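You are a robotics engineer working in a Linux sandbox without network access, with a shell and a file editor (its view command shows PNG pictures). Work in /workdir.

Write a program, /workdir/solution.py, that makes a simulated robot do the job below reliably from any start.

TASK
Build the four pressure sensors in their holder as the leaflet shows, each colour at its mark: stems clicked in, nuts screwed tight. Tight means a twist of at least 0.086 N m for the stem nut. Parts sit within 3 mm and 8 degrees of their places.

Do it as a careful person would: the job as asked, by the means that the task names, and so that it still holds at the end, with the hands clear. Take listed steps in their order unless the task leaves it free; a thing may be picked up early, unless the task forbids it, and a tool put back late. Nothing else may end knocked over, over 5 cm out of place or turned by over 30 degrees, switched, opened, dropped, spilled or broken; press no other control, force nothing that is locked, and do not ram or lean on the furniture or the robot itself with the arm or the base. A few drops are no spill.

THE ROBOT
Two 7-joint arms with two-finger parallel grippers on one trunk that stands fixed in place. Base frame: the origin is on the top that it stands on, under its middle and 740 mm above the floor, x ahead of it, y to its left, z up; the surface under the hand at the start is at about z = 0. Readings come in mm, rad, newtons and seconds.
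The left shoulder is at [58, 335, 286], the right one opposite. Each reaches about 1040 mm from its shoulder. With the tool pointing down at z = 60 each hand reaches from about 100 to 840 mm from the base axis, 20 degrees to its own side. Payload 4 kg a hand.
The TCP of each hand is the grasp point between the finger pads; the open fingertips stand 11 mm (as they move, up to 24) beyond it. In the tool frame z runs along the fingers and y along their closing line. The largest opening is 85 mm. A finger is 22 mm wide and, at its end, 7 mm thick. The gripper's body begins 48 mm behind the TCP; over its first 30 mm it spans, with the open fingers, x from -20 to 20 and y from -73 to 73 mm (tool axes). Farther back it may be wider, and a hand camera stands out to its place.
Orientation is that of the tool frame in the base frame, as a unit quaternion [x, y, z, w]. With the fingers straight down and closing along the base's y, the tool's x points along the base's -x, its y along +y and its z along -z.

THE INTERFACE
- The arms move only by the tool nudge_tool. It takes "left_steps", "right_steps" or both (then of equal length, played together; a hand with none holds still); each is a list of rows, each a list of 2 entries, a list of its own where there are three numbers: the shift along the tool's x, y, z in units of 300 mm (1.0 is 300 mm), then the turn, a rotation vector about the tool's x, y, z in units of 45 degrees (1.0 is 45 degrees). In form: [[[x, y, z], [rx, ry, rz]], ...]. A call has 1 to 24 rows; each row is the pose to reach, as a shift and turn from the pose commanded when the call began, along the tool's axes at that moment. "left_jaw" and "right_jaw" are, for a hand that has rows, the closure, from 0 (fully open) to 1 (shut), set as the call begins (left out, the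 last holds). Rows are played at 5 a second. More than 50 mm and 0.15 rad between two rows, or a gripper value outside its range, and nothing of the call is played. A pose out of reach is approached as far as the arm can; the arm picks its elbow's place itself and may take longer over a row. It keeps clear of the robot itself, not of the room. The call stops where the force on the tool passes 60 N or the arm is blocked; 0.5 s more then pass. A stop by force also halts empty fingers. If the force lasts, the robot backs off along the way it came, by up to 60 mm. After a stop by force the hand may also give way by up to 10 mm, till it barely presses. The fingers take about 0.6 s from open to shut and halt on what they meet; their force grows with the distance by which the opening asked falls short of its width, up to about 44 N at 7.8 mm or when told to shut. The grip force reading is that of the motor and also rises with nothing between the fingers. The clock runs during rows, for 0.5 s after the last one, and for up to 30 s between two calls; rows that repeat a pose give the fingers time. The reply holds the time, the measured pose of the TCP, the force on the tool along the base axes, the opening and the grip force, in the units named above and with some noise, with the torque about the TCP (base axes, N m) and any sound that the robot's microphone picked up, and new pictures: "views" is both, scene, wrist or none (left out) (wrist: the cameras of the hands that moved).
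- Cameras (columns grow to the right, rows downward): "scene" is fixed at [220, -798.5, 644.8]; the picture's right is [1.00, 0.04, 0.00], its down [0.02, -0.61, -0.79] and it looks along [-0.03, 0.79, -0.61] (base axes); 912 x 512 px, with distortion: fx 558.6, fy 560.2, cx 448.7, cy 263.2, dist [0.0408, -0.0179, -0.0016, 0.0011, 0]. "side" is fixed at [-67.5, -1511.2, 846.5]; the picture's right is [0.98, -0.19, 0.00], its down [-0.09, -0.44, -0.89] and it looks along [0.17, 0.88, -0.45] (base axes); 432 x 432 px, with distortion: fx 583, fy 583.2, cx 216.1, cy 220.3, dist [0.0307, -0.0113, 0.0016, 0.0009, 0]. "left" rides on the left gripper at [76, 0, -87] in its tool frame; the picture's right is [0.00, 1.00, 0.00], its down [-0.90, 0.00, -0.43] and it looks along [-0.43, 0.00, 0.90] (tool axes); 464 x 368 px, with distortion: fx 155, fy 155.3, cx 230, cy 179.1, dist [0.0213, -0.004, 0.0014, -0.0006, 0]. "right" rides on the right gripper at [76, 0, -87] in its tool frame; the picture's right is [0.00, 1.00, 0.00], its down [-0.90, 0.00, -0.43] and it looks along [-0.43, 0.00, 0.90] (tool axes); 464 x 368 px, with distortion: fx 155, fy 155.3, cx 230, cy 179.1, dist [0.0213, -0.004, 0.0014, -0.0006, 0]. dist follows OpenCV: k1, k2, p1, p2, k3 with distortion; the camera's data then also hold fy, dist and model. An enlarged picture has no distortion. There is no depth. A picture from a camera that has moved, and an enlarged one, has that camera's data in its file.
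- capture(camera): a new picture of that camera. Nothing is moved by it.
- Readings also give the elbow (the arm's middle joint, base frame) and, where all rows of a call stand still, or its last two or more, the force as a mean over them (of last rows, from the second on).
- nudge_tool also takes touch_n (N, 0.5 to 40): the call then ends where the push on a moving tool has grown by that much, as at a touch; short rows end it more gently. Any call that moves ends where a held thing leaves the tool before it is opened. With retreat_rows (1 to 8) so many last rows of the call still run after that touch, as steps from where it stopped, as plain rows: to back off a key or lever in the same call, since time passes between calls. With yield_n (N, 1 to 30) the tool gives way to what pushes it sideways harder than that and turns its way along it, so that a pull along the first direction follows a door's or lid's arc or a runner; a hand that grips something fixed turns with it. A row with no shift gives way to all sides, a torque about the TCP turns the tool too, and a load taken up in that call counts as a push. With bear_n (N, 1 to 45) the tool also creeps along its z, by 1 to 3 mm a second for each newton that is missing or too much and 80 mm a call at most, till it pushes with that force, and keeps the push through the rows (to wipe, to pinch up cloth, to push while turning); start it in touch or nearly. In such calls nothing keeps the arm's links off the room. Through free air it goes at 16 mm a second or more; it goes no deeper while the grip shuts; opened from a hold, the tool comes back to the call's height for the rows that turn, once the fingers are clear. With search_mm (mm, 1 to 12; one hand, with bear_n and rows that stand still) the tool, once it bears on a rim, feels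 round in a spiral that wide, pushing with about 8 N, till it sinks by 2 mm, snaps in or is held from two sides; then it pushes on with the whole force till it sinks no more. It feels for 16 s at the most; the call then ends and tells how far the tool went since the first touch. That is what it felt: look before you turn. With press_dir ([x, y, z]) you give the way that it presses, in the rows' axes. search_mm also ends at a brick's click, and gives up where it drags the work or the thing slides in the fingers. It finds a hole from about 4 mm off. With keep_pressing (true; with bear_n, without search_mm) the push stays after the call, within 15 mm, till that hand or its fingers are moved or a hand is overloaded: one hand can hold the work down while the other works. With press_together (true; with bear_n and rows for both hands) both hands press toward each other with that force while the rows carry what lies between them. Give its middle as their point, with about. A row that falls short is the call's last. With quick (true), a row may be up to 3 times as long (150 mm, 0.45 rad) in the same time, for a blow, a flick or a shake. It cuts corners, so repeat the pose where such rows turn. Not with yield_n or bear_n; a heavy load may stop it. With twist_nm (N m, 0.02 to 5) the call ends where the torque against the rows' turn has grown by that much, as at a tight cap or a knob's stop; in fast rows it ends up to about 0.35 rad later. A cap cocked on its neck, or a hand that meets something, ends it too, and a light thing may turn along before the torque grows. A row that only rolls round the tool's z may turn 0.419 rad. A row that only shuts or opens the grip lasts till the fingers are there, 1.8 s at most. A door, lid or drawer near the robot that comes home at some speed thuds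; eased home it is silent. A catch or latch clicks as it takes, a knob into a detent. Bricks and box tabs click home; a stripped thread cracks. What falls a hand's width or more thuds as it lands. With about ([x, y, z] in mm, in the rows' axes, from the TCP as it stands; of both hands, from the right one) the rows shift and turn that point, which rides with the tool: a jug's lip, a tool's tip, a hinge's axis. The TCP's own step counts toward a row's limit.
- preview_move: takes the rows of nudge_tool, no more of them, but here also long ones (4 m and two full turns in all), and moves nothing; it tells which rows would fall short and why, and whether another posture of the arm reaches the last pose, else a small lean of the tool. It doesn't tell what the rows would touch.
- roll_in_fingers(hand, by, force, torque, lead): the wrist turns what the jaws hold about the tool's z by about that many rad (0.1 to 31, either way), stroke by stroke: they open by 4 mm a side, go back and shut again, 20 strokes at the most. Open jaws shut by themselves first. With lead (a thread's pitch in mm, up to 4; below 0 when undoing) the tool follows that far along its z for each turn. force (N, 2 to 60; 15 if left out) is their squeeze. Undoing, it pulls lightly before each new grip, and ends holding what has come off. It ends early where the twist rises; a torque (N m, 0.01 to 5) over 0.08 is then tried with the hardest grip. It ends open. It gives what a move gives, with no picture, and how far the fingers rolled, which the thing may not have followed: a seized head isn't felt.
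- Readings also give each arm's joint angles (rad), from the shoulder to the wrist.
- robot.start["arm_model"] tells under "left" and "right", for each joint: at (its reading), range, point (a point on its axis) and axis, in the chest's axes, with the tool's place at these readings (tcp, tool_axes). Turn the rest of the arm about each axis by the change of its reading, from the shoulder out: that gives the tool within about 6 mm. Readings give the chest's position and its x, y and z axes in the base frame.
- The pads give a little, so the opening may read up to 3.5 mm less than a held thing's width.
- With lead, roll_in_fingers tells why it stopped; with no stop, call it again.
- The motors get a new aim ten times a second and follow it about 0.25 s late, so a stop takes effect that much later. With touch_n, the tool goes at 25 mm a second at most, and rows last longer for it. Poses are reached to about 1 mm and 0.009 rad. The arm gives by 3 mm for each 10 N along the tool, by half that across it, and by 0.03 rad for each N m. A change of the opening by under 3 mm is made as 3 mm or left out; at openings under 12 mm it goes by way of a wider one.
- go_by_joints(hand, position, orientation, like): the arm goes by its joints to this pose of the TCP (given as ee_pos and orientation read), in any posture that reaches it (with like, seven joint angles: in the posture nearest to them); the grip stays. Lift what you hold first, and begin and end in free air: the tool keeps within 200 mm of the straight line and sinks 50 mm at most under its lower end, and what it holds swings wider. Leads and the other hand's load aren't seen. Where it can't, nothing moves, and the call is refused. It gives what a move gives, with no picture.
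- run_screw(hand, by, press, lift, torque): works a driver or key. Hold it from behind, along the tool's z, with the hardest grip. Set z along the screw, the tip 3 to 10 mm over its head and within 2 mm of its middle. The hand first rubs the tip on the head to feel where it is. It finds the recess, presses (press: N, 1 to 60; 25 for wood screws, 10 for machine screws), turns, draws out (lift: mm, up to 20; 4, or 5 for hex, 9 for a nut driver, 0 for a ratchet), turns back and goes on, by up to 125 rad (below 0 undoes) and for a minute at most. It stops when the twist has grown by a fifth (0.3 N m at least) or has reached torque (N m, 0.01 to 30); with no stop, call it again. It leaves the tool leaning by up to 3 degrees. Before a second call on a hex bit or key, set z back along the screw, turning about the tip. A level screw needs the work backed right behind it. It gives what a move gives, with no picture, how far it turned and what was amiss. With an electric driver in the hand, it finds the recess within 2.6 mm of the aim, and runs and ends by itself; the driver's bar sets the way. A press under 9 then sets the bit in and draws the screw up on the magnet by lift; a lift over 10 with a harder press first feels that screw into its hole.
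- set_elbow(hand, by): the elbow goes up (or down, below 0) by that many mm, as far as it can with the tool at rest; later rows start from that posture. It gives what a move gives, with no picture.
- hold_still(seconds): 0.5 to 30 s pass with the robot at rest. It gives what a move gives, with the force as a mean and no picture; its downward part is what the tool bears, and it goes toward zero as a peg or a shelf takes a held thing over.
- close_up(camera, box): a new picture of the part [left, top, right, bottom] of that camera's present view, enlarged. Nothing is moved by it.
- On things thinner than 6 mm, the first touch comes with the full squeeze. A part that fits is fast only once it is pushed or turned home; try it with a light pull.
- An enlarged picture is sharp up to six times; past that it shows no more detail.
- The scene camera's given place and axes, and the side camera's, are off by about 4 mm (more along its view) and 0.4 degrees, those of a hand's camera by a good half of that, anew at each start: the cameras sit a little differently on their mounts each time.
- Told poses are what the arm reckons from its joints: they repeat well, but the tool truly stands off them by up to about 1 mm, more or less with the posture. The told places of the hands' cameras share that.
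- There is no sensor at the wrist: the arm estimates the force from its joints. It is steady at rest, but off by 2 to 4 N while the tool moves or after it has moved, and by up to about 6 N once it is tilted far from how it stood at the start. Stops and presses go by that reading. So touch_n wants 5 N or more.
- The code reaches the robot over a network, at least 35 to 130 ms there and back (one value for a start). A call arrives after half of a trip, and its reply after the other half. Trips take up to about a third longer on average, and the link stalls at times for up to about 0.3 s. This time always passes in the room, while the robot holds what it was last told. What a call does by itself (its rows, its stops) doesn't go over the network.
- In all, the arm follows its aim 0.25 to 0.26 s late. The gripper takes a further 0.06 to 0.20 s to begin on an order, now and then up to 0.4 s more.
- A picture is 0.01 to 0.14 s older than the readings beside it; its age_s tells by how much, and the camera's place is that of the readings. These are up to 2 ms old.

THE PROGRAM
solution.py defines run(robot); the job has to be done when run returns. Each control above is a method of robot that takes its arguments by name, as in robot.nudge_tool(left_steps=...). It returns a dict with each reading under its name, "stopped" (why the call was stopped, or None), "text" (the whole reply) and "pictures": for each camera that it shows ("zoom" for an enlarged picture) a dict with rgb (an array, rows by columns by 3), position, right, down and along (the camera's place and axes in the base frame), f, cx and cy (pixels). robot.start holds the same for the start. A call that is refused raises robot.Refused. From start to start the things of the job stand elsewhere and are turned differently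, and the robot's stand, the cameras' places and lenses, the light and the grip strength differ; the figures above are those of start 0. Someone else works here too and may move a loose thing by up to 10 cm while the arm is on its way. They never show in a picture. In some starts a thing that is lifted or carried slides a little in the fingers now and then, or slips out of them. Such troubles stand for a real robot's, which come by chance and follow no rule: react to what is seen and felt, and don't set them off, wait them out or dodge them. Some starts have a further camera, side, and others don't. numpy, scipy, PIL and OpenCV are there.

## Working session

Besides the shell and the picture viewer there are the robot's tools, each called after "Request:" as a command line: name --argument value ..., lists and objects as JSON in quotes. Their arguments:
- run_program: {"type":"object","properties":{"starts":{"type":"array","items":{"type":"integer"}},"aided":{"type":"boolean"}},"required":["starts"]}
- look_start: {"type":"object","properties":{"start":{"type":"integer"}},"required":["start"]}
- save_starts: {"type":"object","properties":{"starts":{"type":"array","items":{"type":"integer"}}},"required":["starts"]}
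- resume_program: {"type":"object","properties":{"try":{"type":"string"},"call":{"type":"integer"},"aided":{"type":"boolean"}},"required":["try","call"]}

Start 0 reads:
time_s: 0.0
left_ee_pos: [479.7, 255.6, 290.1]
left_orientation: [0.001, 1.0, 0.0, 0.0]
left_contact_force: [0.0, 0.0, 0.0]
left_torque: [0.0, 0.0, 0.0]
left_opening: 85.1
left_grip_force: 0.0
left_joint angles: [-0.312, 0.38, -0.695, 1.538, 0.248, 1.312, 2.731]
left_elbow: [203.1, 382.9, 677.8]
right_ee_pos: [450.8, -90.7, 244.7]
right_orientation: [0.0, 1.0, 0.0, 0.0]
right_contact_force: [0.0, 0.0, 0.0]
right_torque: [0.0, 0.0, 0.0]
right_opening: 85.1
right_grip_force: 0.0
right_joint angles: [0.216, 0.457, -0.499, 1.534, 0.229, 1.208, 2.389]
right_elbow: [240.0, -297.1, 665.0]
chest position: [-0.0, 0.0, 285.9]
chest axes: [[1.0, -0.0004, 0.0], [0.0004, 1.0, 0.0], [0.0, 0.0, 1.0]]
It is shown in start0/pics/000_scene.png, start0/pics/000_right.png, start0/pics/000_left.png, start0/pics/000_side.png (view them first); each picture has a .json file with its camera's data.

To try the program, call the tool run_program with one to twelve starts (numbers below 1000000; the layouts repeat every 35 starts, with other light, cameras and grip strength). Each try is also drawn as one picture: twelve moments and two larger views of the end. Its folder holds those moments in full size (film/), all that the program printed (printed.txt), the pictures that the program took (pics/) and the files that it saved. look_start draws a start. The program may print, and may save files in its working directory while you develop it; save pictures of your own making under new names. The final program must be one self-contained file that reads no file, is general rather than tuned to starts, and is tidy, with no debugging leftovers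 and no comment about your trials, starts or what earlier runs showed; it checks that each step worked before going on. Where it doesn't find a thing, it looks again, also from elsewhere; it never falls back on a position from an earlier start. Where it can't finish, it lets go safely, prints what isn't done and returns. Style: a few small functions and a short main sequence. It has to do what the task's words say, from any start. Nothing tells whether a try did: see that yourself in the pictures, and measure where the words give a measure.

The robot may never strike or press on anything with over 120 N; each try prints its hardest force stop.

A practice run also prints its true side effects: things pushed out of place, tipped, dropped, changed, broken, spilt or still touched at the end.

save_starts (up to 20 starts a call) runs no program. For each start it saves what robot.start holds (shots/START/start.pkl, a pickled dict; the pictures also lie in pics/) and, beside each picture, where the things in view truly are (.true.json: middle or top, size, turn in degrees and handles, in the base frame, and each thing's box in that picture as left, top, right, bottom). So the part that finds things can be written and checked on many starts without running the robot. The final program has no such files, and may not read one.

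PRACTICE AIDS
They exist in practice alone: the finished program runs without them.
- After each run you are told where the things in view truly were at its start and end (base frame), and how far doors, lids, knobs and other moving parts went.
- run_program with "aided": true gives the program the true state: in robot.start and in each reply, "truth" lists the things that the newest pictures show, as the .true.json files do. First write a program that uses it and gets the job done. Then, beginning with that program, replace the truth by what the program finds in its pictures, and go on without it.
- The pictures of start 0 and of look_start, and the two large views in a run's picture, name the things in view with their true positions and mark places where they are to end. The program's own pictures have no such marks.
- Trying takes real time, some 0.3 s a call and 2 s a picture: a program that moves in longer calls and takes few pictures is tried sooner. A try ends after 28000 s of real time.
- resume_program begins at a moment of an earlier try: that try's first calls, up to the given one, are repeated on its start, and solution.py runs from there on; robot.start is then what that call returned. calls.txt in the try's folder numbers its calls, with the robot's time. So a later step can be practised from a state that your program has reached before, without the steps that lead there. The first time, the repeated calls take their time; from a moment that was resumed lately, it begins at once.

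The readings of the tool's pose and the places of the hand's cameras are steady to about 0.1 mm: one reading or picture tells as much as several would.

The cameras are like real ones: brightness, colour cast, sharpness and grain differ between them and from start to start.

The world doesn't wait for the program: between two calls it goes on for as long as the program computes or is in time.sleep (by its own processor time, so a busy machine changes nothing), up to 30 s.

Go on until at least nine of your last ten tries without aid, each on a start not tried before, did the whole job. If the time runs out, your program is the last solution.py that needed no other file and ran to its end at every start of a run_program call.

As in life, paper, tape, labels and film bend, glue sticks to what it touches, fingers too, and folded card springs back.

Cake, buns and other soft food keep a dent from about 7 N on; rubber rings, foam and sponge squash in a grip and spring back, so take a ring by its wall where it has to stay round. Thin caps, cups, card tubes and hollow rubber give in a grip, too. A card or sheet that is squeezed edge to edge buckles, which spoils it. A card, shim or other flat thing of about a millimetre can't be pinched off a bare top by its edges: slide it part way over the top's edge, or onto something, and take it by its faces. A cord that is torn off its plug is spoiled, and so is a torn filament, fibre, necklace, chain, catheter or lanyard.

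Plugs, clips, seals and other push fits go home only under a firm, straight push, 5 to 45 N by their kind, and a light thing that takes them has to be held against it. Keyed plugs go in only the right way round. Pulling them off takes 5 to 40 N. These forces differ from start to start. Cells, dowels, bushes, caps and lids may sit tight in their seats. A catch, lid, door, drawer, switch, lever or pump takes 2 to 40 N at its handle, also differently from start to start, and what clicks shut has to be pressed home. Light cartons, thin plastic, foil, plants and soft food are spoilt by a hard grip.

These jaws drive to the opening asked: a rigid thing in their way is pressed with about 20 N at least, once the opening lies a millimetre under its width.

```bash
cd /workdir; ls -laR . | head -60; for f in start0/pics/*.json; do echo $f; cat $f; echo; done; nproc; free -g; python3 -c "import cv2, numpy, scipy; print(cv2.__version__, numpy.__version__, scipy.__version__)"
```

```text
.:
total 16
drwxr-xr-x  4 agent agent 4096 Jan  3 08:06 .
drwxr-xr-x 22 root  root  4096 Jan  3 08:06 ..
drwxr-xr-x  2 agent agent 4096 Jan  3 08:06 pics
drwxr-xr-x  3 agent agent 4096 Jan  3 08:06 start0

./pics:
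total 8
drwxr-xr-x 2 agent agent 4096 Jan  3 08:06 .
drwxr-xr-x 4 agent agent 4096 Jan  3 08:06 ..

./start0:
total 12
drwxr-xr-x 3 agent agent 4096 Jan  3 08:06 .
drwxr-xr-x 4 agent agent 4096 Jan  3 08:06 ..
drwxr-xr-x 2 agent agent 4096 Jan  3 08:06 pics

./start0/pics:
total 1536
drwxr-xr-x 2 agent agent   4096 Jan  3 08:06 .
drwxr-xr-x 3 agent agent   4096 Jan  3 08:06 ..
-rw-r--r-- 1 agent agent    270 Jan  1  1970 000_left.json
-rw-r--r-- 1 agent agent 249850 Jan  1  1970 000_left.png
-rw-r--r-- 1 agent agent    270 Jan  1  1970 000_right.json
-rw-r--r-- 1 agent agent 263169 Jan  1  1970 000_right.png
-rw-r--r-- 1 agent agent    274 Jan  1  1970 000_scene.json
-rw-r--r-- 1 agent agent 735420 Jan  1  1970 000_scene.png
-rw-r--r-- 1 agent agent    272 Jan  1  1970 000_side.json
-rw-r--r-- 1 agent agent 293108 Jan  1  1970 000_side.png
start0/pics/000_left.json
{"position": [404.1, 255.8, 378.2], "right": [0.0031, 1.0, 0.0018], "down": [0.9022, -0.0035, 0.4314], "along": [0.4314, 0.0004, -0.9022], "f": 155.0, "cx": 230.0, "cy": 179.1, "fy": 155.3, "dist": [0.0213, -0.004, 0.0014, -0.0006, 0], "model": "radial", "age_s": 0.084}
start0/pics/000_right.json
{"position": [376.4, -91.2, 332.5], "right": [0.0023, 1.0, 0.0027], "down": [0.9025, -0.0033, 0.4307], "along": [0.4307, 0.0014, -0.9025], "f": 155.0, "cx": 230.0, "cy": 179.1, "fy": 155.3, "dist": [0.0213, -0.004, 0.0014, -0.0006, 0], "model": "radial", "age_s": 0.103}
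start0/pics/000_scene.json
{"position": [220.0, -798.5, 644.8], "right": [0.9992, 0.0398, 0.0], "down": [0.0241, -0.6063, -0.7948], "along": [-0.0316, 0.7942, -0.6068], "f": 558.6, "cx": 448.7, "cy": 263.2, "fy": 560.2, "dist": [0.0408, -0.0179, -0.0016, 0.0011, 0], "model": "radial", "age_s": 0.101}
start0/pics/000_side.json
{"position": [-67.5, -1511.2, 846.5], "right": [0.9815, -0.1915, 0.0], "down": [-0.0854, -0.438, -0.8949], "along": [0.1713, 0.8783, -0.4463], "f": 583.0, "cx": 216.1, "cy": 220.3, "fy": 583.2, "dist": [0.0307, -0.0113, 0.0016, 0.0009, 0], "model": "radial", "age_s": 0.1}
2
               total        used        free      shared  buff/cache   available
Mem:               3           0           3           0           0           3
Swap:              0           0           0
4.12.0 2.3.5 1.16.1
```

View /workdir/start0/pics/000_scene.png

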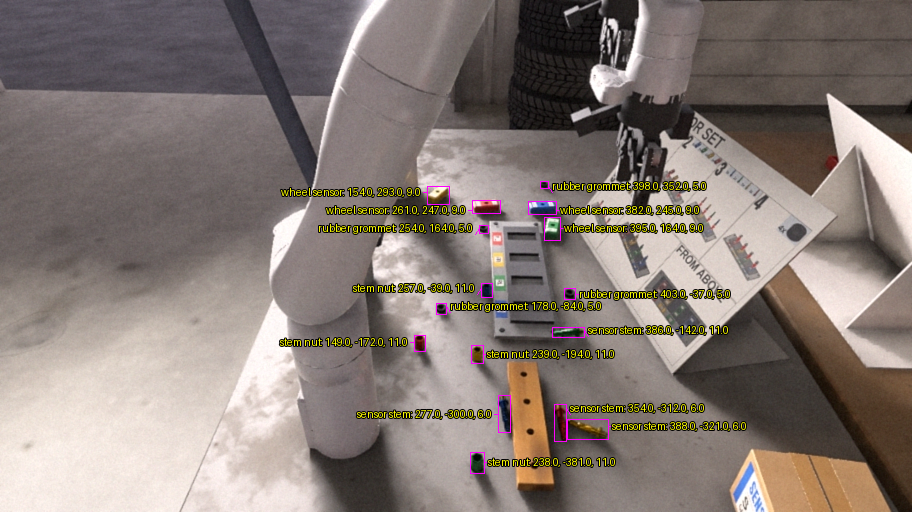

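View /workdir/start0/pics/000_right.png

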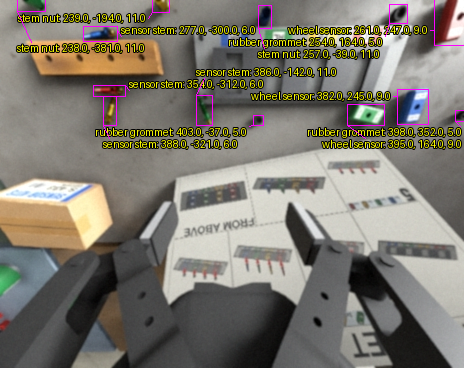

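View /workdir/start0/pics/000_left.png

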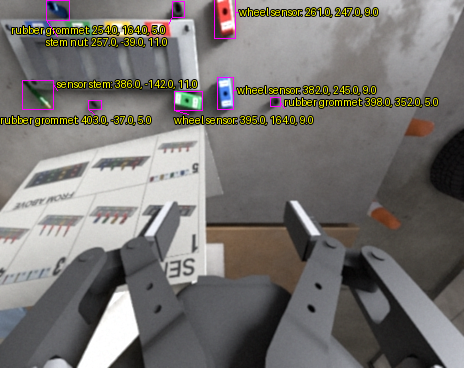

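View /workdir/start0/pics/000_side.png

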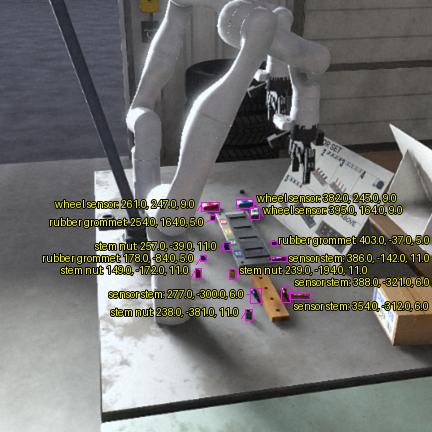

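Request:
save_starts --starts '[0,1,2,3,4,5,6,7,8,9,10,11,12,13,14,15,16,17,18,19]'

```text
shots/0: start.pkl, pics/000_scene.true.json, pics/000_right.true.json, pics/000_left.true.json, pics/000_side.true.json
shots/1: start.pkl, pics/000_scene.true.json, pics/000_right.true.json, pics/000_left.true.json, pics/000_side.true.json
shots/2: start.pkl, pics/000_scene.true.json, pics/000_right.true.json, pics/000_left.true.json, pics/000_side.true.json
shots/3: start.pkl, pics/000_scene.true.json, pics/000_right.true.json, pics/000_left.true.json, pics/000_side.true.json
shots/4: start.pkl, pics/000_scene.true.json, pics/000_right.true.json, pics/000_left.true.json, pics/000_side.true.json
shots/5: start.pkl, pics/000_scene.true.json, pics/000_right.true.json, pics/000_left.true.json, pics/000_side.true.json
shots/6: start.pkl, pics/000_scene.true.json, pics/000_right.true.json, pics/000_left.true.json, pics/000_side.true.json
shots/7: start.pkl, pics/000_scene.true.json, pics/000_right.true.json, pics/000_left.true.json, pics/000_side.true.json
shots/8: start.pkl, pics/000_scene.true.json, pics/000_right.true.json, pics/000_left.true.json, pics/000_side.true.json
shots/9: start.pkl, pics/000_scene.true.json, pics/000_right.true.json, pics/000_left.true.json, pics/000_side.true.json
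shots/10: start.pkl, pics/000_scene.true.json, pics/000_right.true.json, pics/000_left.true.json, pics/000_side.true.json
shots/11: start.pkl, pics/000_scene.true.json, pics/000_right.true.json, pics/000_left.true.json, pics/000_side.true.json
shots/12: start.pkl, pics/000_scene.true.json, pics/000_right.true.json, pics/000_left.true.json, pics/000_side.true.json
shots/13: start.pkl, pics/000_scene.true.json, pics/000_right.true.json, pics/000_left.true.json, pics/000_side.true.json
shots/14: start.pkl, pics/000_scene.true.json, pics/000_right.true.json, pics/000_left.true.json, pics/000_side.true.json
shots/15: start.pkl, pics/000_scene.true.json, pics/000_right.true.json, pics/000_left.true.json, pics/000_side.true.json
shots/16: start.pkl, pics/000_scene.true.json, pics/000_right.true.json, pics/000_left.true.json, pics/000_side.true.json
shots/17: start.pkl, pics/000_scene.true.json, pics/000_right.true.json, pics/000_left.true.json, pics/000_side.true.json
shots/18: start.pkl, pics/000_scene.true.json, pics/000_right.true.json, pics/000_left.true.json, pics/000_side.true.json
shots/19: start.pkl, pics/000_scene.true.json, pics/000_right.true.json, pics/000_left.true.json, pics/000_side.true.json
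```

```bash
cd /workdir; ls -la shots/0 shots/0/pics; cat shots/0/pics/000_scene.true.json; python3 -c "
import pickle
d=pickle.load(open('shots/0/start.pkl','rb'))
for k,v in d.items():
    if k!='pictures': print(k,':',v)
for k,v in d['pictures'].items():
    print(k,{a:(b if a!='rgb' else b.shape) for a,b in v.items()})
"
```

```text
shots/0:
total 2936
drwxr-xr-x  3 agent agent    4096 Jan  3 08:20 .
drwxr-xr-x 22 agent agent    4096 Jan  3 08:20 ..
drwxr-xr-x  2 agent agent    4096 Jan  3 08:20 pics
-rw-r--r--  1 agent agent 2990695 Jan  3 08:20 start.pkl

shots/0/pics:
total 1552
drwxr-xr-x 2 agent agent   4096 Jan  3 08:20 .
drwxr-xr-x 3 agent agent   4096 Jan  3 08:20 ..
-rw-r--r-- 1 agent agent    270 Jan  1  1970 000_left.json
-rw-r--r-- 1 agent agent 245511 Jan  1  1970 000_left.png
-rw-r--r-- 1 agent agent   2434 Jan  1  1970 000_left.true.json
-rw-r--r-- 1 agent agent    270 Jan  1  1970 000_right.json
-rw-r--r-- 1 agent agent 251444 Jan  1  1970 000_right.png
-rw-r--r-- 1 agent agent   2574 Jan  1  1970 000_right.true.json
-rw-r--r-- 1 agent agent    274 Jan  1  1970 000_scene.json
-rw-r--r-- 1 agent agent 754552 Jan  1  1970 000_scene.png
-rw-r--r-- 1 agent agent   2682 Jan  1  1970 000_scene.true.json
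-rw-r--r-- 1 agent agent    272 Jan  1  1970 000_side.json
-rw-r--r-- 1 agent agent 287841 Jan  1  1970 000_side.png
-rw-r--r-- 1 agent agent   2624 Jan  1  1970 000_side.true.json
{"time_s": 0.0, "things": [{"name": "wheel sensor", "centre": [261.0, 247.0, 9.0], "size": [26.0, 56.0, 17.0], "yaw": 101.0, "tilt": 0, "foot_top_z": [0.0, 17.0], "box": [472, 200, 500, 213]}, {"name": "rubber grommet", "centre": [398.0, 352.0, 5.0], "size": [18.0, 18.0, 9.0], "yaw": -69.0, "tilt": 0, "foot_top_z": [0.0, 9.0], "box": [540, 181, 548, 188]}, {"name": "wheel sensor", "centre": [154.0, 293.0, 9.0], "size": [26.0, 56.0, 17.0], "yaw": 151.0, "tilt": 0, "foot_top_z": [0.0, 17.0], "box": [427, 186, 449, 204]}, {"name": "rubber grommet", "centre": [254.0, 164.0, 5.0], "size": [18.0, 18.0, 9.0], "yaw": -142.0, "tilt": 0, "foot_top_z": [0.0, 9.0], "box": [479, 225, 488, 233]}, {"name": "wheel sensor", "centre": [395.0, 164.0, 9.0], "size": [26.0, 56.0, 17.0], "yaw": 168.0, "tilt": 0, "foot_top_z": [0.0, 17.0], "box": [544, 217, 560, 240]}, {"name": "rubber grommet", "centre": [178.0, -84.0, 5.0], "size": [18.0, 18.0, 9.0], "yaw": 42.0, "tilt": 0, "foot_top_z": [0.0, 9.0], "box": [436, 303, 446, 314]}, {"name": "wheel sensor", "centre": [382.0, 245.0, 9.0], "size": [26.0, 56.0, 17.0], "yaw": 98.0, "tilt": 0, "foot_top_z": [0.0, 17.0], "box": [528, 201, 556, 214]}, {"name": "rubber grommet", "centre": [403.0, -37.0, 5.0], "size": [18.0, 18.0, 9.0], "yaw": -147.0, "tilt": 0, "foot_top_z": [0.0, 9.0], "box": [564, 288, 575, 299]}, {"name": "sensor stem", "centre": [354.0, -312.0, 6.0], "size": [16.0, 16.0, 54.0], "yaw": -159.0, "tilt": 96, "foot_top_z": [-6.0, 19.0], "box": [554, 404, 566, 441]}, {"name": "stem nut", "centre": [149.0, -172.0, 11.0], "size": [18.0, 18.0, 21.0], "yaw": 149.0,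 "tilt": 0, "foot_top_z": [0.0, 21.0], "box": [414, 335, 425, 351]}, {"name": "sensor stem", "centre": [388.0, -321.0, 6.0], "size": [16.0, 16.0, 54.0], "yaw": 82.0, "tilt": 96, "foot_top_z": [-6.0, 19.0], "box": [567, 419, 608, 439]}, {"name": "stem nut", "centre": [239.0, -194.0, 11.0], "size": [18.0, 18.0, 21.0], "yaw": 24.0, "tilt": 0, "foot_top_z": [0.0, 21.0], "box": [471, 345, 483, 363]}, {"name": "sensor stem", "centre": [386.0, -142.0, 11.0], "size": [16.0, 16.0, 54.0], "yaw": -41.0, "tilt": 80, "foot_top_z": [-4.0, 25.0], "box": [552, 327, 584, 337]}, {"name": "stem nut", "centre": [238.0, -381.0, 11.0], "size": [18.0, 18.0, 21.0], "yaw": -50.0, "tilt": 0, "foot_top_z": [0.0, 21.0], "box": [470, 452, 484, 473]}, {"name": "sensor stem", "centre": [277.0, -300.0, 6.0], "size": [16.0, 16.0, 54.0], "yaw": -15.0, "tilt": 96, "foot_top_z": [-6.0, 19.0], "box": [498, 395, 510, 432]}, {"name": "stem nut", "centre": [257.0, -39.0, 11.0], "size": [18.0, 18.0, 21.0], "yaw": -93.0, "tilt": 0, "foot_top_z": [0.0, 21.0], "box": [481, 283, 492, 297]}]}stopped : None
text : time_s: 0.0
left_ee_pos: [479.7, 255.6, 290.1]
left_orientation: [0.001, 1.0, 0.0, 0.0]
left_contact_force: [0.0, 0.0, 0.0]
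left_torque: [0.0, 0.0, 0.0]
left_opening: 85.1
left_grip_force: 0.0
left_joint angles: [-0.312, 0.38, -0.695, 1.538, 0.248, 1.312, 2.731]
left_elbow: [203.1, 382.9, 677.8]
right_ee_pos: [450.8, -90.7, 244.7]
right_orientation: [0.0, 1.0, 0.0, 0.0]
right_contact_force: [0.0, 0.0, 0.0]
right_torque: [0.0, 0.0, 0.0]
right_opening: 85.1
right_grip_force: 0.0
right_joint angles: [0.216, 0.457, -0.499, 1.534, 0.229, 1.208, 2.389]
right_elbow: [240.0, -297.1, 665.0]
chest position: [-0.0, 0.0, 285.9]
chest axes: [[1.0, -0.0004, 0.0], [0.0004, 1.0, 0.0], [0.0, 0.0, 1.0]]
time_s : 0.0
left_ee_pos : [479.7, 255.6, 290.1]
left_orientation : [0.001, 1.0, 0.0, 0.0]
left_contact_force : [0.0, 0.0, 0.0]
left_torque : [0.0, 0.0, 0.0]
left_opening : 85.1
left_grip_force : 0.0
left_joint angles : [-0.312, 0.38, -0.695, 1.538, 0.248, 1.312, 2.731]
left_elbow : [203.1, 382.9, 677.8]
right_ee_pos : [450.8, -90.7, 244.7]
right_orientation : [0.0, 1.0, 0.0, 0.0]
right_contact_force : [0.0, 0.0, 0.0]
right_torque : [0.0, 0.0, 0.0]
right_opening : 85.1
right_grip_force : 0.0
right_joint angles : [0.216, 0.457, -0.499, 1.534, 0.229, 1.208, 2.389]
right_elbow : [240.0, -297.1, 665.0]
chest position : [-0.0, 0.0, 285.9]
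chest axes : [[1.0, -0.0004, 0.0], [0.0004, 1.0, 0.0], [0.0, 0.0, 1.0]]
arm_model : {'left': {'at': [-0.31276, 0.37996, -0.69516, 1.53816, 0.24819, 1.31266, 2.73214], 'range': [[-3.05433, 3.05433], [-2.19911, 2.19911], [-3.05433, 3.05433], [0.03491, 2.53073], [-3.05433, 3.05433], [-2.04204, 2.04204], [-3.05433, 3.05433]], 'point': [[60.0, 330.0, -128.3], [58.3, 335.1, 0.0], [130.6, 365.2, 195.4], [202.8, 383.4, 392.3], [385.5, 297.1, 340.8], [479.4, 256.0, 313.8], [479.4, 255.8, 146.4]], 'axis': [[0.0, 0.0, -1.0], [-0.3077, 0.9515, 0.0], [0.3529, 0.1141, 0.9287], [0.3296, 0.9137, -0.2376], [0.8867, -0.386, -0.2545], [0.3992, 0.9169, 0.0], [0.0007, -0.0003, -1.0]], 'slides': [False, False, False, False, False, False, False], 'tcp': [479.5, 255.8, 4.3], 'tool_axes': [[-1.0, 0.0011, -0.0007], [0.0011, 1.0, -0.0003], [0.0007, -0.0003, -1.0]]}, 'right': {'at': [0.2166, 0.45797, -0.49829, 1.53414, 0.22811, 1.20759, 2.38848], 'range': [[-3.05433, 3.05433], [-2.19911, 2.19911], [-3.05433, 3.05433], [0.03491, 2.53073], [-3.05433, 3.05433], [-2.04204, 2.04204], [-3.05433, 3.05433]], 'point': [[60.0, -330.0, -128.3], [61.2, -335.2, 0.0], [153.4, -321.5, 188.7], [240.3, -296.6, 378.8], [378.6, -158.5, 306.1], [450.8, -90.7, 268.5], [450.7, -90.6, 101.1]], 'axis': [[0.0, 0.0, 1.0], [-0.2149, 0.9766, 0.0], [-0.4317, -0.095, -0.897], [-0.6075, 0.7657, 0.2113], [-0.6822, -0.6392, 0.3551], [-0.6838, 0.7297, -0.0001], [-0.0002, -0.0001, 1.0]], 'slides': [False, False, False, False, False, False, False], 'tcp': [450.7, -90.5, -41.0], 'tool_axes': [[-1.0, 0.0002, -0.0002], [0.0002, 1.0, 0.0001], [0.0002, 0.0001, -1.0]]}}
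scene {'position': array([ 220. , -798.5,  644.8]), 'right': array([0.9992, 0.0398, 0.    ]), 'down': array([ 0.0241, -0.6063, -0.7948]), 'along': array([-0.0316,  0.7942, -0.6068]), 'f': 558.6, 'cx': 448.7, 'cy': 263.2, 'fy': 560.2, 'dist': array([ 0.0408, -0.0179, -0.0016,  0.0011,  0.    ]), 'model': 'radial', 'age_s': 0.101, 'rgb': (512, 912, 3)}
right {'position': array([376.4, -91.2, 332.5]), 'right': array([0.0023, 1.    , 0.0027]), 'down': array([ 0.9025, -0.0033,  0.4307]), 'along': array([ 0.4307,  0.0014, -0.9025]), 'f': 155.0, 'cx': 230.0, 'cy': 179.1, 'fy': 155.3, 'dist': array([ 0.0213, -0.004 ,  0.0014, -0.0006,  0.    ]), 'model': 'radial', 'age_s': 0.103, 'rgb': (368, 464, 3)}
left {'position': array([404.1, 255.8, 378.2]), 'right': array([0.0031, 1.    , 0.0018]), 'down': array([ 0.9022, -0.0035,  0.4314]), 'along': array([ 4.314e-01,  4.000e-04, -9.022e-01]), 'f': 155.0, 'cx': 230.0, 'cy': 179.1, 'fy': 155.3, 'dist': array([ 0.0213, -0.004 ,  0.0014, -0.0006,  0.    ]), 'model': 'radial', 'age_s': 0.084, 'rgb': (368, 464, 3)}
side {'position': array([  -67.5, -1511.2,   846.5]), 'right': array([ 0.9815, -0.1915,  0.    ]), 'down': array([-0.0854, -0.438 , -0.8949]), 'along': array([ 0.1713,  0.8783, -0.4463]), 'f': 583.0, 'cx': 216.1, 'cy': 220.3, 'fy': 583.2, 'dist': array([ 0.0307, -0.0113,  0.0016,  0.0009,  0.    ]), 'model': 'radial', 'age_s': 0.1, 'rgb': (432, 432, 3)}
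```

Request:
save_starts --starts '[20,21,22,23,24,25,26,27,28,29,30,31,32,33,34,35,36,37,38,39]'

```text
shots/20: start.pkl, pics/000_scene.true.json, pics/000_right.true.json, pics/000_left.true.json, pics/000_side.true.json
shots/21: start.pkl, pics/000_scene.true.json, pics/000_right.true.json, pics/000_left.true.json, pics/000_side.true.json
shots/22: start.pkl, pics/000_scene.true.json, pics/000_right.true.json, pics/000_left.true.json, pics/000_side.true.json
shots/23: start.pkl, pics/000_scene.true.json, pics/000_right.true.json, pics/000_left.true.json, pics/000_side.true.json
shots/24: start.pkl, pics/000_scene.true.json, pics/000_right.true.json, pics/000_left.true.json, pics/000_side.true.json
shots/25: start.pkl, pics/000_scene.true.json, pics/000_right.true.json, pics/000_left.true.json, pics/000_side.true.json
shots/26: start.pkl, pics/000_scene.true.json, pics/000_right.true.json, pics/000_left.true.json, pics/000_side.true.json
shots/27: start.pkl, pics/000_scene.true.json, pics/000_right.true.json, pics/000_left.true.json, pics/000_side.true.json
shots/28: start.pkl, pics/000_scene.true.json, pics/000_right.true.json, pics/000_left.true.json, pics/000_side.true.json
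shots/29: start.pkl, pics/000_scene.true.json, pics/000_right.true.json, pics/000_left.true.json, pics/000_side.true.json
shots/30: start.pkl, pics/000_scene.true.json, pics/000_right.true.json, pics/000_left.true.json, pics/000_side.true.json
shots/31: start.pkl, pics/000_scene.true.json, pics/000_right.true.json, pics/000_left.true.json, pics/000_side.true.json
shots/32: start.pkl, pics/000_scene.true.json, pics/000_right.true.json, pics/000_left.true.json, pics/000_side.true.json
shots/33: start.pkl, pics/000_scene.true.json, pics/000_right.true.json, pics/000_left.true.json, pics/000_side.true.json
shots/34: start.pkl, pics/000_scene.true.json, pics/000_right.true.json, pics/000_left.true.json, pics/000_side.true.json
shots/35: start.pkl, pics/000_scene.true.json, pics/000_right.true.json, pics/000_left.true.json, pics/000_side.true.json
shots/36: start.pkl, pics/000_scene.true.json, pics/000_right.true.json, pics/000_left.true.json, pics/000_side.true.json
shots/37: start.pkl, pics/000_scene.true.json, pics/000_right.true.json, pics/000_left.true.json, pics/000_side.true.json
shots/38: start.pkl, pics/000_scene.true.json, pics/000_right.true.json, pics/000_left.true.json, pics/000_side.true.json
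shots/39: start.pkl, pics/000_scene.true.json, pics/000_right.true.json, pics/000_left.true.json, pics/000_side.true.json
```

```bash
cd /workdir; mkdir -p tmp; cat > montage.py <<'E'
import sys, cv2, numpy as np
def montage(ims, cols, w=None, labels=None):
    out=[]
    for i,im in enumerate(ims):
        if isinstance(im,str): im=cv2.imread(im)
        if w: im=cv2.resize(im,(w,int(im.shape[0]*w/im.shape[1])),interpolation=cv2.INTER_AREA if w<im.shape[1] else cv2.INTER_CUBIC)
        im=im.copy()
        if labels: cv2.putText(im,str(labels[i]),(4,16),0,0.5,(0,255,255),1)
        out.append(im)
    H=max(i.shape[0] for i in out); W=max(i.shape[1] for i in out)
    rows=(len(out)+cols-1)//cols
    M=np.zeros((rows*H,cols*W,3),np.uint8)
    for i,im in enumerate(out):
        r,c=divmod(i,cols); M[r*H:r*H+im.shape[0],c*W:c*W+im.shape[1]]=im
    return M
if __name__=='__main__':
    o,cols,w=sys.argv[1],int(sys.argv[2]),int(sys.argv[3])
    fs=sys.argv[4:]
    cv2.imwrite(o,montage(fs,cols,w,[f[-28:] for f in fs]))
E
python3 montage.py tmp/m1.png 3 640 $(for i in 0 1 2 3 4 5 6 7 8 9 10 11; do echo shots/$i/pics/000_scene.png; done)
```

```text
(no output)
```

View /workdir/tmp/m1.png

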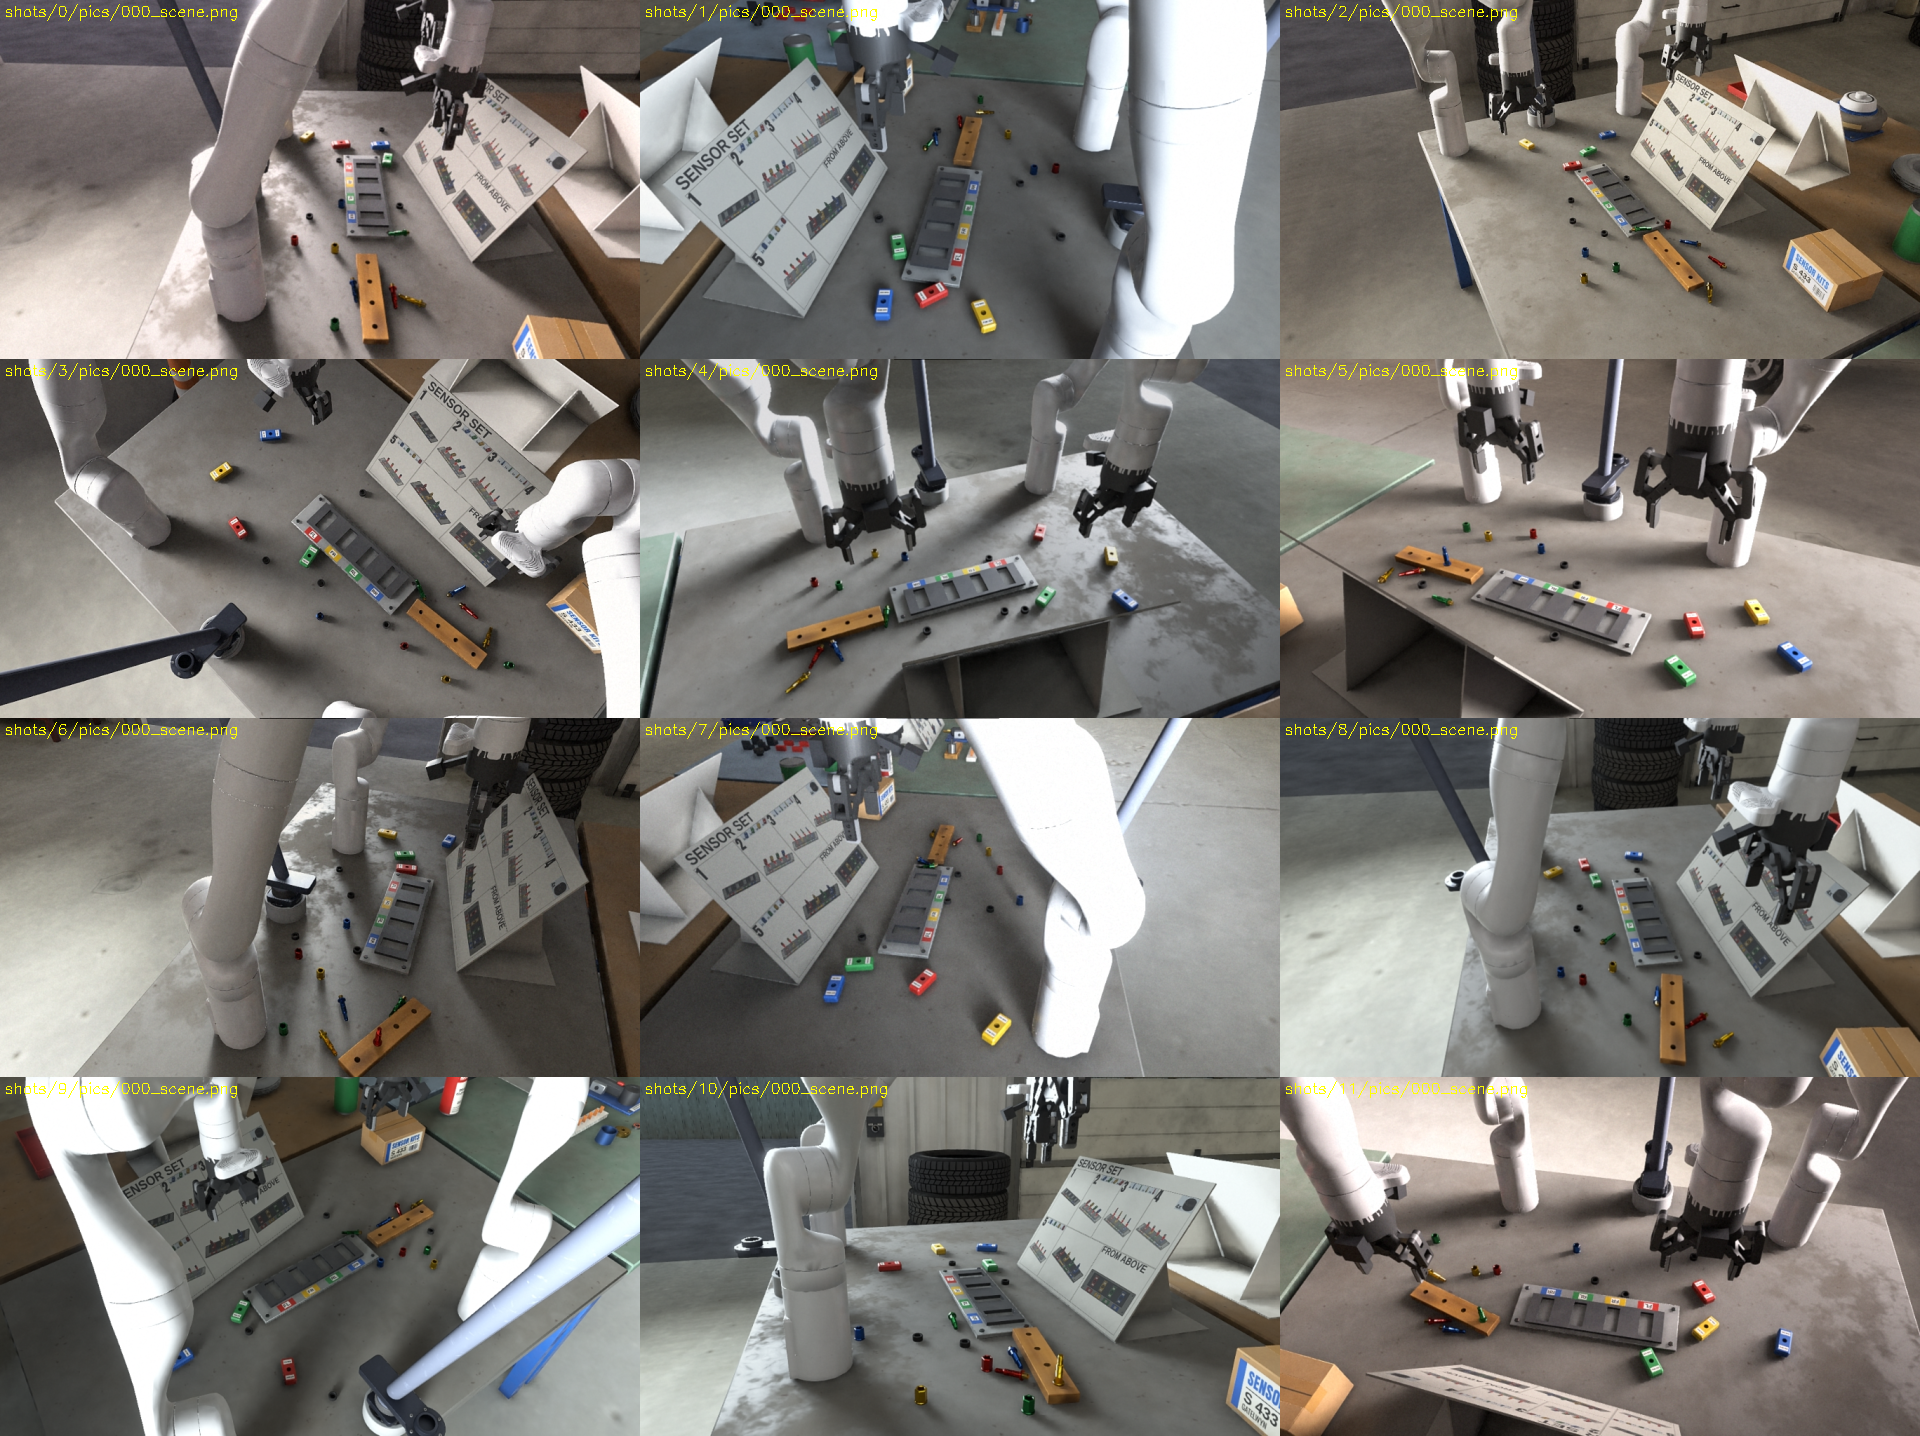

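```bash
cd /workdir; cat > tab.py <<'E'
import json,glob,pickle,numpy as np
def things(s):
    seen={}
    for f in sorted(glob.glob(f'shots/{s}/pics/*.true.json')):
        for t in json.load(open(f))['things']:
            seen[(t['name'],tuple(t['centre']))]=t
    return list(seen.values())
if __name__=='__main__':
    for s in range(40):
        T=things(s)
        d=pickle.load(open(f'shots/{s}/start.pkl','rb'))
        print(s,len(T),'L',d['left_ee_pos'],'R',d['right_ee_pos'])
        print('   stems',[(*[int(c) for c in t['centre']],int(t['yaw']),t['tilt']) for t in T if t['name']=='sensor stem'])
    for n in ['wheel sensor','rubber grommet','sensor stem','stem nut']:
        A=[t for s in range(40) for t in things(s) if t['name']==n]
        C=np.array([t['centre'] for t in A]); print(n,C.min(0),C.max(0),set(tuple(t['size']) for t in A),set(t['tilt'] for t in A))
    print(set(t['name'] for s in range(40) for t in things(s)))
E
python3 tab.py
cat > solution.py <<'E'
def run(robot):
    for box in [[0,80,360,460],[20,160,150,340],[110,130,240,300],[170,90,300,240],[140,280,260,440],[220,200,360,360]]:
        r=robot.close_up(camera='scene',box=box)
        print({k:(v if k!='rgb' else v.shape) for k,v in r['pictures']['zoom'].items()})
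        print(r['text'])
    for box in [[350,220,510,420],[320,380,530,490],[390,120,560,250]]:
        r=robot.close_up(camera='scene',box=box)
        print({k:(v if k!='rgb' else v.shape) for k,v in r['pictures']['zoom'].items()})
E
```

```text
0 16 L [479.7, 255.6, 290.1] R [450.8, -90.7, 244.7]
   stems [(354, -312, 6, -159, 96), (388, -321, 6, 82, 96), (386, -142, 11, -41, 80), (277, -300, 6, -15, 96)]
1 16 L [423.1, 180.1, 326.4] R [496.0, -221.6, 272.5]
   stems [(406, -354, 6, 171, 96), (345, -417, 6, -92, 96), (468, -233, 6, -30, 96), (454, -264, 6, 177, 96)]
2 16 L [479.7, 256.2, 311.3] R [495.5, -223.2, 273.4]
   stems [(874, 114, 6, -101, 96), (946, 37, 6, 35, 96), (696, 8, 14, -17, 96), (789, 96, 6, 152, 96)]
3 16 L [431.6, 158.1, 332.7] R [504.9, -316.3, 267.6]
   stems [(456, -376, 6, -16, 96), (438, -448, 6, -51, 96), (412, -261, 11, -48, 81), (473, -325, 6, -87, 96)]
4 16 L [502.0, 207.9, 239.0] R [498.3, -217.1, 307.8]
   stems [(450, -378, 6, -105, 96), (496, -416, 6, 8, 96), (399, -222, 6, -110, 96), (450, -336, 6, -53, 96)]
5 16 L [444.5, 313.3, 300.0] R [375.7, -17.8, 279.8]
   stems [(406, -264, 6, -122, 96), (435, -305, 6, -93, 96), (449, -149, 6, -26, 96), (362, -204, 34, -89, 0)]
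6 16 L [430.6, 437.4, 244.7] R [376.0, 2.9, 301.8]
   stems [(305, -281, 34, -119, 0), (221, -307, 6, -107, 96), (322, -188, 6, -40, 96), (225, -227, 6, 11, 96)]
7 16 L [395.2, 235.3, 330.0] R [447.1, -105.1, 306.1]
   stems [(327, -291, 6, -41, 96), (408, -330, 6, -20, 96), (384, -133, 14, -71, 96), (400, -167, 6, -120, 96)]
8 16 L [541.8, 41.9, 287.5] R [458.7, -416.7, 309.2]
   stems [(405, -405, 6, -71, 96), (441, -451, 6, -41, 96), (269, -154, 6, 143, 96), (344, -337, 6, 5, 96)]
9 16 L [455.7, 60.2, 246.7] R [434.4, -327.4, 319.1]
   stems [(418, -406, 6, -134, 96), (407, -464, 6, -150, 96), (422, -242, 13, 143, 90), (405, -345, 6, 14, 96)]
10 16 L [571.1, 79.9, 263.4] R [410.9, -356.3, 341.3]
   stems [(336, -426, 6, -154, 96), (386, -480, 34, -95, 0), (292, -233, 6, 2, 96), (358, -384, 6, -161, 96)]
11 16 L [452.2, 86.2, 301.4] R [493.2, -387.4, 241.3]
   stems [(441, -397, 6, 176, 96), (330, -447, 6, 1, 96), (428, -303, 34, -108, 0), (456, -361, 6, 23, 96)]
12 16 L [491.3, 299.9, 290.0] R [444.9, -114.9, 273.3]
   stems [(413, -326, 34, -87, 0), (362, -458, 6, -46, 96), (450, -243, 6, -53, 96), (411, -276, 34, -87, 0)]
13 16 L [452.8, 77.3, 302.7] R [445.9, -396.7, 312.3]
   stems [(430, -432, 6, -83, 96), (349, -527, 6, -120, 96), (407, -277, 6, 156, 96), (370, -345, 34, -90, 0)]
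14 16 L [445.4, 114.7, 334.7] R [451.7, -380.1, 271.3]
   stems [(338, -381, 34, -106, 0), (369, -487, 6, -74, 96), (292, -278, 6, -130, 96), (318, -329, 6, 15, 96)]
15 16 L [463.8, 282.5, 254.3] R [433.7, -153.8, 338.0]
   stems [(309, -241, 6, -45, 96), (363, -341, 6, -136, 96), (435, -164, 6, -98, 96), (370, -195, 34, -90, 0)]
16 16 L [422.2, 181.2, 258.1] R [486.4, -242.2, 296.3]
   stems [(405, -391, 6, -35, 96), (332, -510, 6, -87, 96), (427, -283, 6, -74, 96), (418, -331, 6, -94, 96)]
17 16 L [409.0, 210.1, 313.8] R [417.8, -191.4, 337.7]
   stems [(413, -288, 6, 16, 96), (421, -360, 6, 49, 96), (475, -190, 6, 8, 96), (437, -215, 6, -38, 96)]
18 16 L [458.7, 37.6, 255.7] R [391.0, -376.1, 311.0]
   stems [(334, -486, 6, 12, 96), (462, -501, 6, 4, 96), (368, -294, 13, 133, 90), (393, -370, 6, -156, 96)]
19 16 L [491.7, 231.8, 242.3] R [439.7, -135.0, 278.4]
   stems [(324, -305, 6, -29, 96), (315, -343, 6, -24, 96), (382, -167, 6, -54, 96), (329, -253, 6, -96, 96)]
20 16 L [442.7, 124.1, 331.5] R [452.4, -302.1, 263.6]
   stems [(310, -399, 6, -13, 96), (383, -502, 6, -154, 96), (345, -227, 14, 159, 96), (311, -349, 6, -96, 96)]
21 16 L [375.5, -26.6, 248.2] R [444.9, -424.5, 286.1]
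   stems [(396, -373, 6, -18, 96), (434, -432, 6, -88, 96), (454, -282, 6, -12, 96), (395, -291, 6, 169, 96)]
22 16 L [470.1, 271.8, 260.7] R [372.9, -49.2, 332.8]
   stems [(410, -263, 6, 161, 96), (358, -339, 6, -134, 96), (449, -135, 6, 143, 96), (452, -203, 6, -104, 96)]
23 16 L [499.4, 214.9, 289.6] R [435.5, -149.6, 313.1]
   stems [(410, -324, 6, -35, 96), (291, -424, 6, 1, 96), (441, -215, 6, 125, 96), (425, -264, 6, 63, 96)]
24 16 L [540.6, 54.2, 327.2] R [531.5, -399.9, 280.4]
   stems [(362, -458, 6, -158, 96), (357, -517, 6, -54, 96), (371, -305, 11, -105, 107), (396, -344, 6, -52, 96)]
25 16 L [376.4, 1.0, 256.7] R [374.5, -486.8, 321.8]
   stems [(342, -491, 6, -48, 96), (262, -565, 6, -52, 96), (242, -282, 14, -175, 96), (290, -438, 34, -81, 0)]
26 16 L [446.9, 105.1, 289.9] R [466.8, -277.8, 246.1]
   stems [(370, -395, 34, -90, 0), (334, -525, 6, -42, 96), (334, -296, 6, -28, 96), (370, -345, 34, -90, 0)]
27 16 L [542.8, 9.6, 314.6] R [506.2, -501.9, 281.3]
   stems [(428, -425, 6, -108, 96), (437, -513, 6, -99, 96), (410, -263, 10, -138, 83), (455, -342, 6, -108, 96)]
28 16 L [447.7, 104.0, 280.6] R [474.4, -265.5, 315.7]
   stems [(835, 79, 6, -27, 96), (946, -31, 6, -14, 96), (690, 21, 14, -11, 96), (795, 20, 34, 0, 0)]
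29 16 L [541.1, -49.3, 331.2] R [353.4, -518.0, 346.4]
   stems [(456, -425, 6, -32, 96), (405, -494, 6, -39, 96), (434, -354, 6, 92, 96), (340, -393, 6, -16, 96)]
30 16 L [542.7, -29.0, 281.4] R [428.8, -457.2, 308.9]
   stems [(374, -365, 6, 13, 96), (286, -472, 6, -13, 96), (292, -217, 10, -123, 84), (290, -295, 6, -11, 96)]
31 16 L [537.1, -83.0, 294.0] R [426.1, -459.8, 346.0]
   stems [(367, -438, 6, -31, 96), (352, -576, 6, -97, 96), (228, -382, 6, -30, 96), (390, -393, 6, 22, 96)]
32 16 L [452.6, -81.0, 314.6] R [429.6, -523.1, 253.7]
   stems [(403, -442, 6, 174, 96), (427, -524, 6, 49, 96), (442, -363, 6, -9, 96), (428, -423, 34, -71, 0)]
33 16 L [438.6, 137.5, 345.3] R [415.2, -199.1, 328.3]
   stems [(845, 20, 34, 0, 0), (929, 63, 6, 86, 96), (732, 66, 6, 94, 96), (796, 74, 6, 74, 96)]
34 16 L [450.1, 93.6, 292.2] R [441.1, -317.6, 245.7]
   stems [(370, -395, 34, -90, 0), (434, -499, 6, -8, 96), (468, -270, 6, -64, 96), (408, -322, 6, 49, 96)]
35 16 L [463.3, 354.7, 258.4] R [450.6, -92.0, 270.4]
   stems [(354, -312, 6, -159, 96), (388, -321, 6, 82, 96), (386, -142, 11, -41, 80), (277, -300, 6, -15, 96)]
36 16 L [424.2, 176.8, 332.8] R [422.7, -181.6, 347.0]
   stems [(406, -354, 6, 171, 96), (345, -417, 6, -92, 96), (468, -233, 6, -30, 96), (454, -264, 6, 177, 96)]
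37 16 L [429.6, 164.6, 337.6] R [528.6, -255.9, 246.5]
   stems [(874, 114, 6, -101, 96), (946, 37, 6, 35, 96), (696, 8, 14, -17, 96), (789, 97, 6, 152, 96)]
38 16 L [440.1, 132.8, 266.2] R [453.7, -299.5, 329.9]
   stems [(456, -377, 6, -16, 96), (438, -449, 6, -51, 96), (412, -262, 11, -48, 81), (473, -325, 6, -87, 96)]
39 16 L [446.4, 111.6, 284.1] R [466.2, -279.4, 254.1]
   stems [(450, -378, 6, -105, 96), (496, -416, 6, 8, 96), (399, -222, 6, -110, 96), (451, -336, 6, -53, 96)]
wheel sensor [ 111. -208.    9.] [557. 495.   9.] {(26.0, 56.0, 17.0)} {0}
rubber grommet [  60. -422.    5.] [660. 441.   5.] {(18.0, 18.0, 9.0)} {0}
sensor stem [ 221. -576.    6.] [946. 114.  34.] {(16.0, 16.0, 54.0)} {96, 0, 107, 80, 81, 83, 84, 90}
stem nut [  84. -581.   11.] [941.  83.  11.] {(18.0, 18.0, 21.0)} {0}
{'stem nut', 'rubber grommet', 'sensor stem', 'wheel sensor'}
```

Request:
run_program --starts '[1]' --aided true

```text
start 1: the program ran to its end; ended at 1 s after 9 calls; force stops 0; side effects: none; picture: runs/003_start1/film.png
truly, at the start (base frame, mm): wheel sensor middle [363.0, 218.0, 9.0], turned 131.0 degrees; rubber grommet middle [228.0, -122.0, 5.0], turned 26.0 degrees; wheel sensor middle [268.0, 245.0, 9.0], turned 28.0 degrees; rubber grommet middle [512.0, 46.0, 5.0], turned -162.0 degrees; wheel sensor middle [450.0, 118.0, 9.0], turned 22.0 degrees; rubber grommet middle [138.0, 33.0, 5.0], turned 92.0 degrees; wheel sensor middle [439.0, 252.0, 9.0], turned 10.0 degrees; rubber grommet middle [457.0, -305.0, 5.0], turned 141.0 degrees; sensor stem middle [406.0, -354.0, 6.0], turned 171.0 degrees; stem nut middle [149.0, -185.0, 11.0], turned 101.0 degrees; sensor stem middle [345.0, -417.0, 6.0], turned -92.0 degrees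; stem nut middle [272.0, -309.0, 11.0], turned -137.0 degrees; sensor stem middle [468.0, -233.0, 6.0], turned -30.0 degrees; stem nut middle [366.0, -479.0, 11.0], turned 168.0 degrees; sensor stem middle [454.0, -264.0, 6.0], turned 177.0 degrees; stem nut middle [200.0, -171.0, 11.0], turned 19.0 degrees
truly, at the end (base frame, mm): wheel sensor middle [363.0, 218.0, 9.0], turned 131.0 degrees; rubber grommet middle [228.0, -122.0, 5.0], turned 26.0 degrees; wheel sensor middle [268.0, 245.0, 9.0], turned 28.0 degrees; rubber grommet middle [512.0, 46.0, 5.0], turned -162.0 degrees; wheel sensor middle [450.0, 118.0, 9.0], turned 22.0 degrees; rubber grommet middle [138.0, 33.0, 5.0], turned 92.0 degrees; wheel sensor middle [439.0, 252.0, 9.0], turned 10.0 degrees; rubber grommet middle [457.0, -305.0, 5.0], turned 141.0 degrees; sensor stem middle [406.0, -354.0, 6.0], turned 171.0 degrees; stem nut middle [149.0, -185.0, 11.0], turned 101.0 degrees; sensor stem middle [345.0, -417.0, 6.0], turned -92.0 degrees; stem nut middle [272.0, -309.0, 11.0], turned -137.0 degrees; sensor stem middle [468.0, -233.0, 6.0], turned -30.0 degrees; stem nut middle [366.0, -479.0, 11.0], turned 168.0 degrees; sensor stem middle [454.0, -264.0, 6.0], turned 177.0 degrees; stem nut middle [200.0, -171.0, 11.0], turned 19.0 degrees
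, -0.1669,  0.    ]), 'down': array([-0.1059,  0.6252, -0.7732]), 'along': array([ 0.1291, -0.7624, -0.6341]), 'f': 886.7, 'cx': 633.9, 'cy': 247.2, 'age_s': 0.068, 'rgb': (514, 912, 3)}
1.36 times; it has an f, cx and cy of its own
{'position': array([241.9, 701.8, 666.6]), 'right': array([-0.986 , -0.1669,  0.    ]), 'down': array([-0.1059,  0.6252, -0.7732]), 'along': array([ 0.1291, -0.7624, -0.6341]), 'f': 1879.2, 'cx': 1343.6, 'cy': 293.7, 'age_s': 0.105, 'rgb': (514, 912, 3)}
2.88 times; it has an f, cx and cy of its own
{'position': array([241.9, 701.8, 666.6]), 'right': array([-0.986 , -0.1669,  0.    ]), 'down': array([-0.1059,  0.6252, -0.7732]), 'along': array([ 0.1291, -0.7624, -0.6341]), 'f': 1985.3, 'cx': 1284.2, 'cy': 402.0, 'age_s': 0.112, 'rgb': (514, 912, 3)}
3.05 times; it has an f, cx and cy of its own
{'position': array([241.9, 701.8, 666.6]), 'right': array([-0.986 , -0.1669,  0.    ]), 'down': array([-0.1059,  0.6252, -0.7732]), 'along': array([ 0.1291, -0.7624, -0.6341]), 'f': 2247.6, 'cx': 1189.3, 'cy': 592.4, 'age_s': 0.118, 'rgb': (514, 912, 3)}
3.45 times; it has an f, cx and cy of its own
{'position': array([241.9, 701.8, 666.6]), 'right': array([-0.986 , -0.1669,  0.    ]), 'down': array([-0.1059,  0.6252, -0.7732]), 'along': array([ 0.1291, -0.7624, -0.6341]), 'f': 2107.2, 'cx': 1255.7, 'cy': -54.4, 'age_s': 0.068, 'rgb': (514, 912, 3)}
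3.23 times; it has an f, cx and cy of its own
{'position': array([241.9, 701.8, 666.6]), 'right': array([-0.986 , -0.1669,  0.    ]), 'down': array([-0.1059,  0.6252, -0.7732]), 'along': array([ 0.1291, -0.7624, -0.6341]), 'f': 2100.7, 'cx': 966.0, 'cy': 202.7, 'age_s': 0.075, 'rgb': (514, 912, 3)}
3.22 times; it has an f, cx and cy of its own
{'position': array([241.9, 701.8, 666.6]), 'right': array([-0.986 , -0.1669,  0.    ]), 'down': array([-0.1059,  0.6252, -0.7732]), 'along': array([ 0.1291, -0.7624, -0.6341]), 'f': 1680.4, 'cx': 504.2, 'cy': 110.9, 'age_s': 0.102, 'rgb': (514, 912, 3)}
{'position': array([241.9, 701.8, 666.6]), 'right': array([-0.986 , -0.1669,  0.    ]), 'down': array([-0.1059,  0.6252, -0.7732]), 'along': array([ 0.1291, -0.7624, -0.6341]), 'f': 2834.5, 'cx': 559.0, 'cy': -486.6, 'age_s': 0.109, 'rgb': (514, 912, 3)}
{'position': array([241.9, 701.8, 666.6]), 'right': array([-0.986 , -0.1669,  0.    ]), 'down': array([-0.1059,  0.6252, -0.7732]), 'along': array([ 0.1291, -0.7624, -0.6341]), 'f': 2589.9, 'cx': 351.9, 'cy': 565.9, 'age_s': 0.079, 'rgb': (514, 912, 3)}
```

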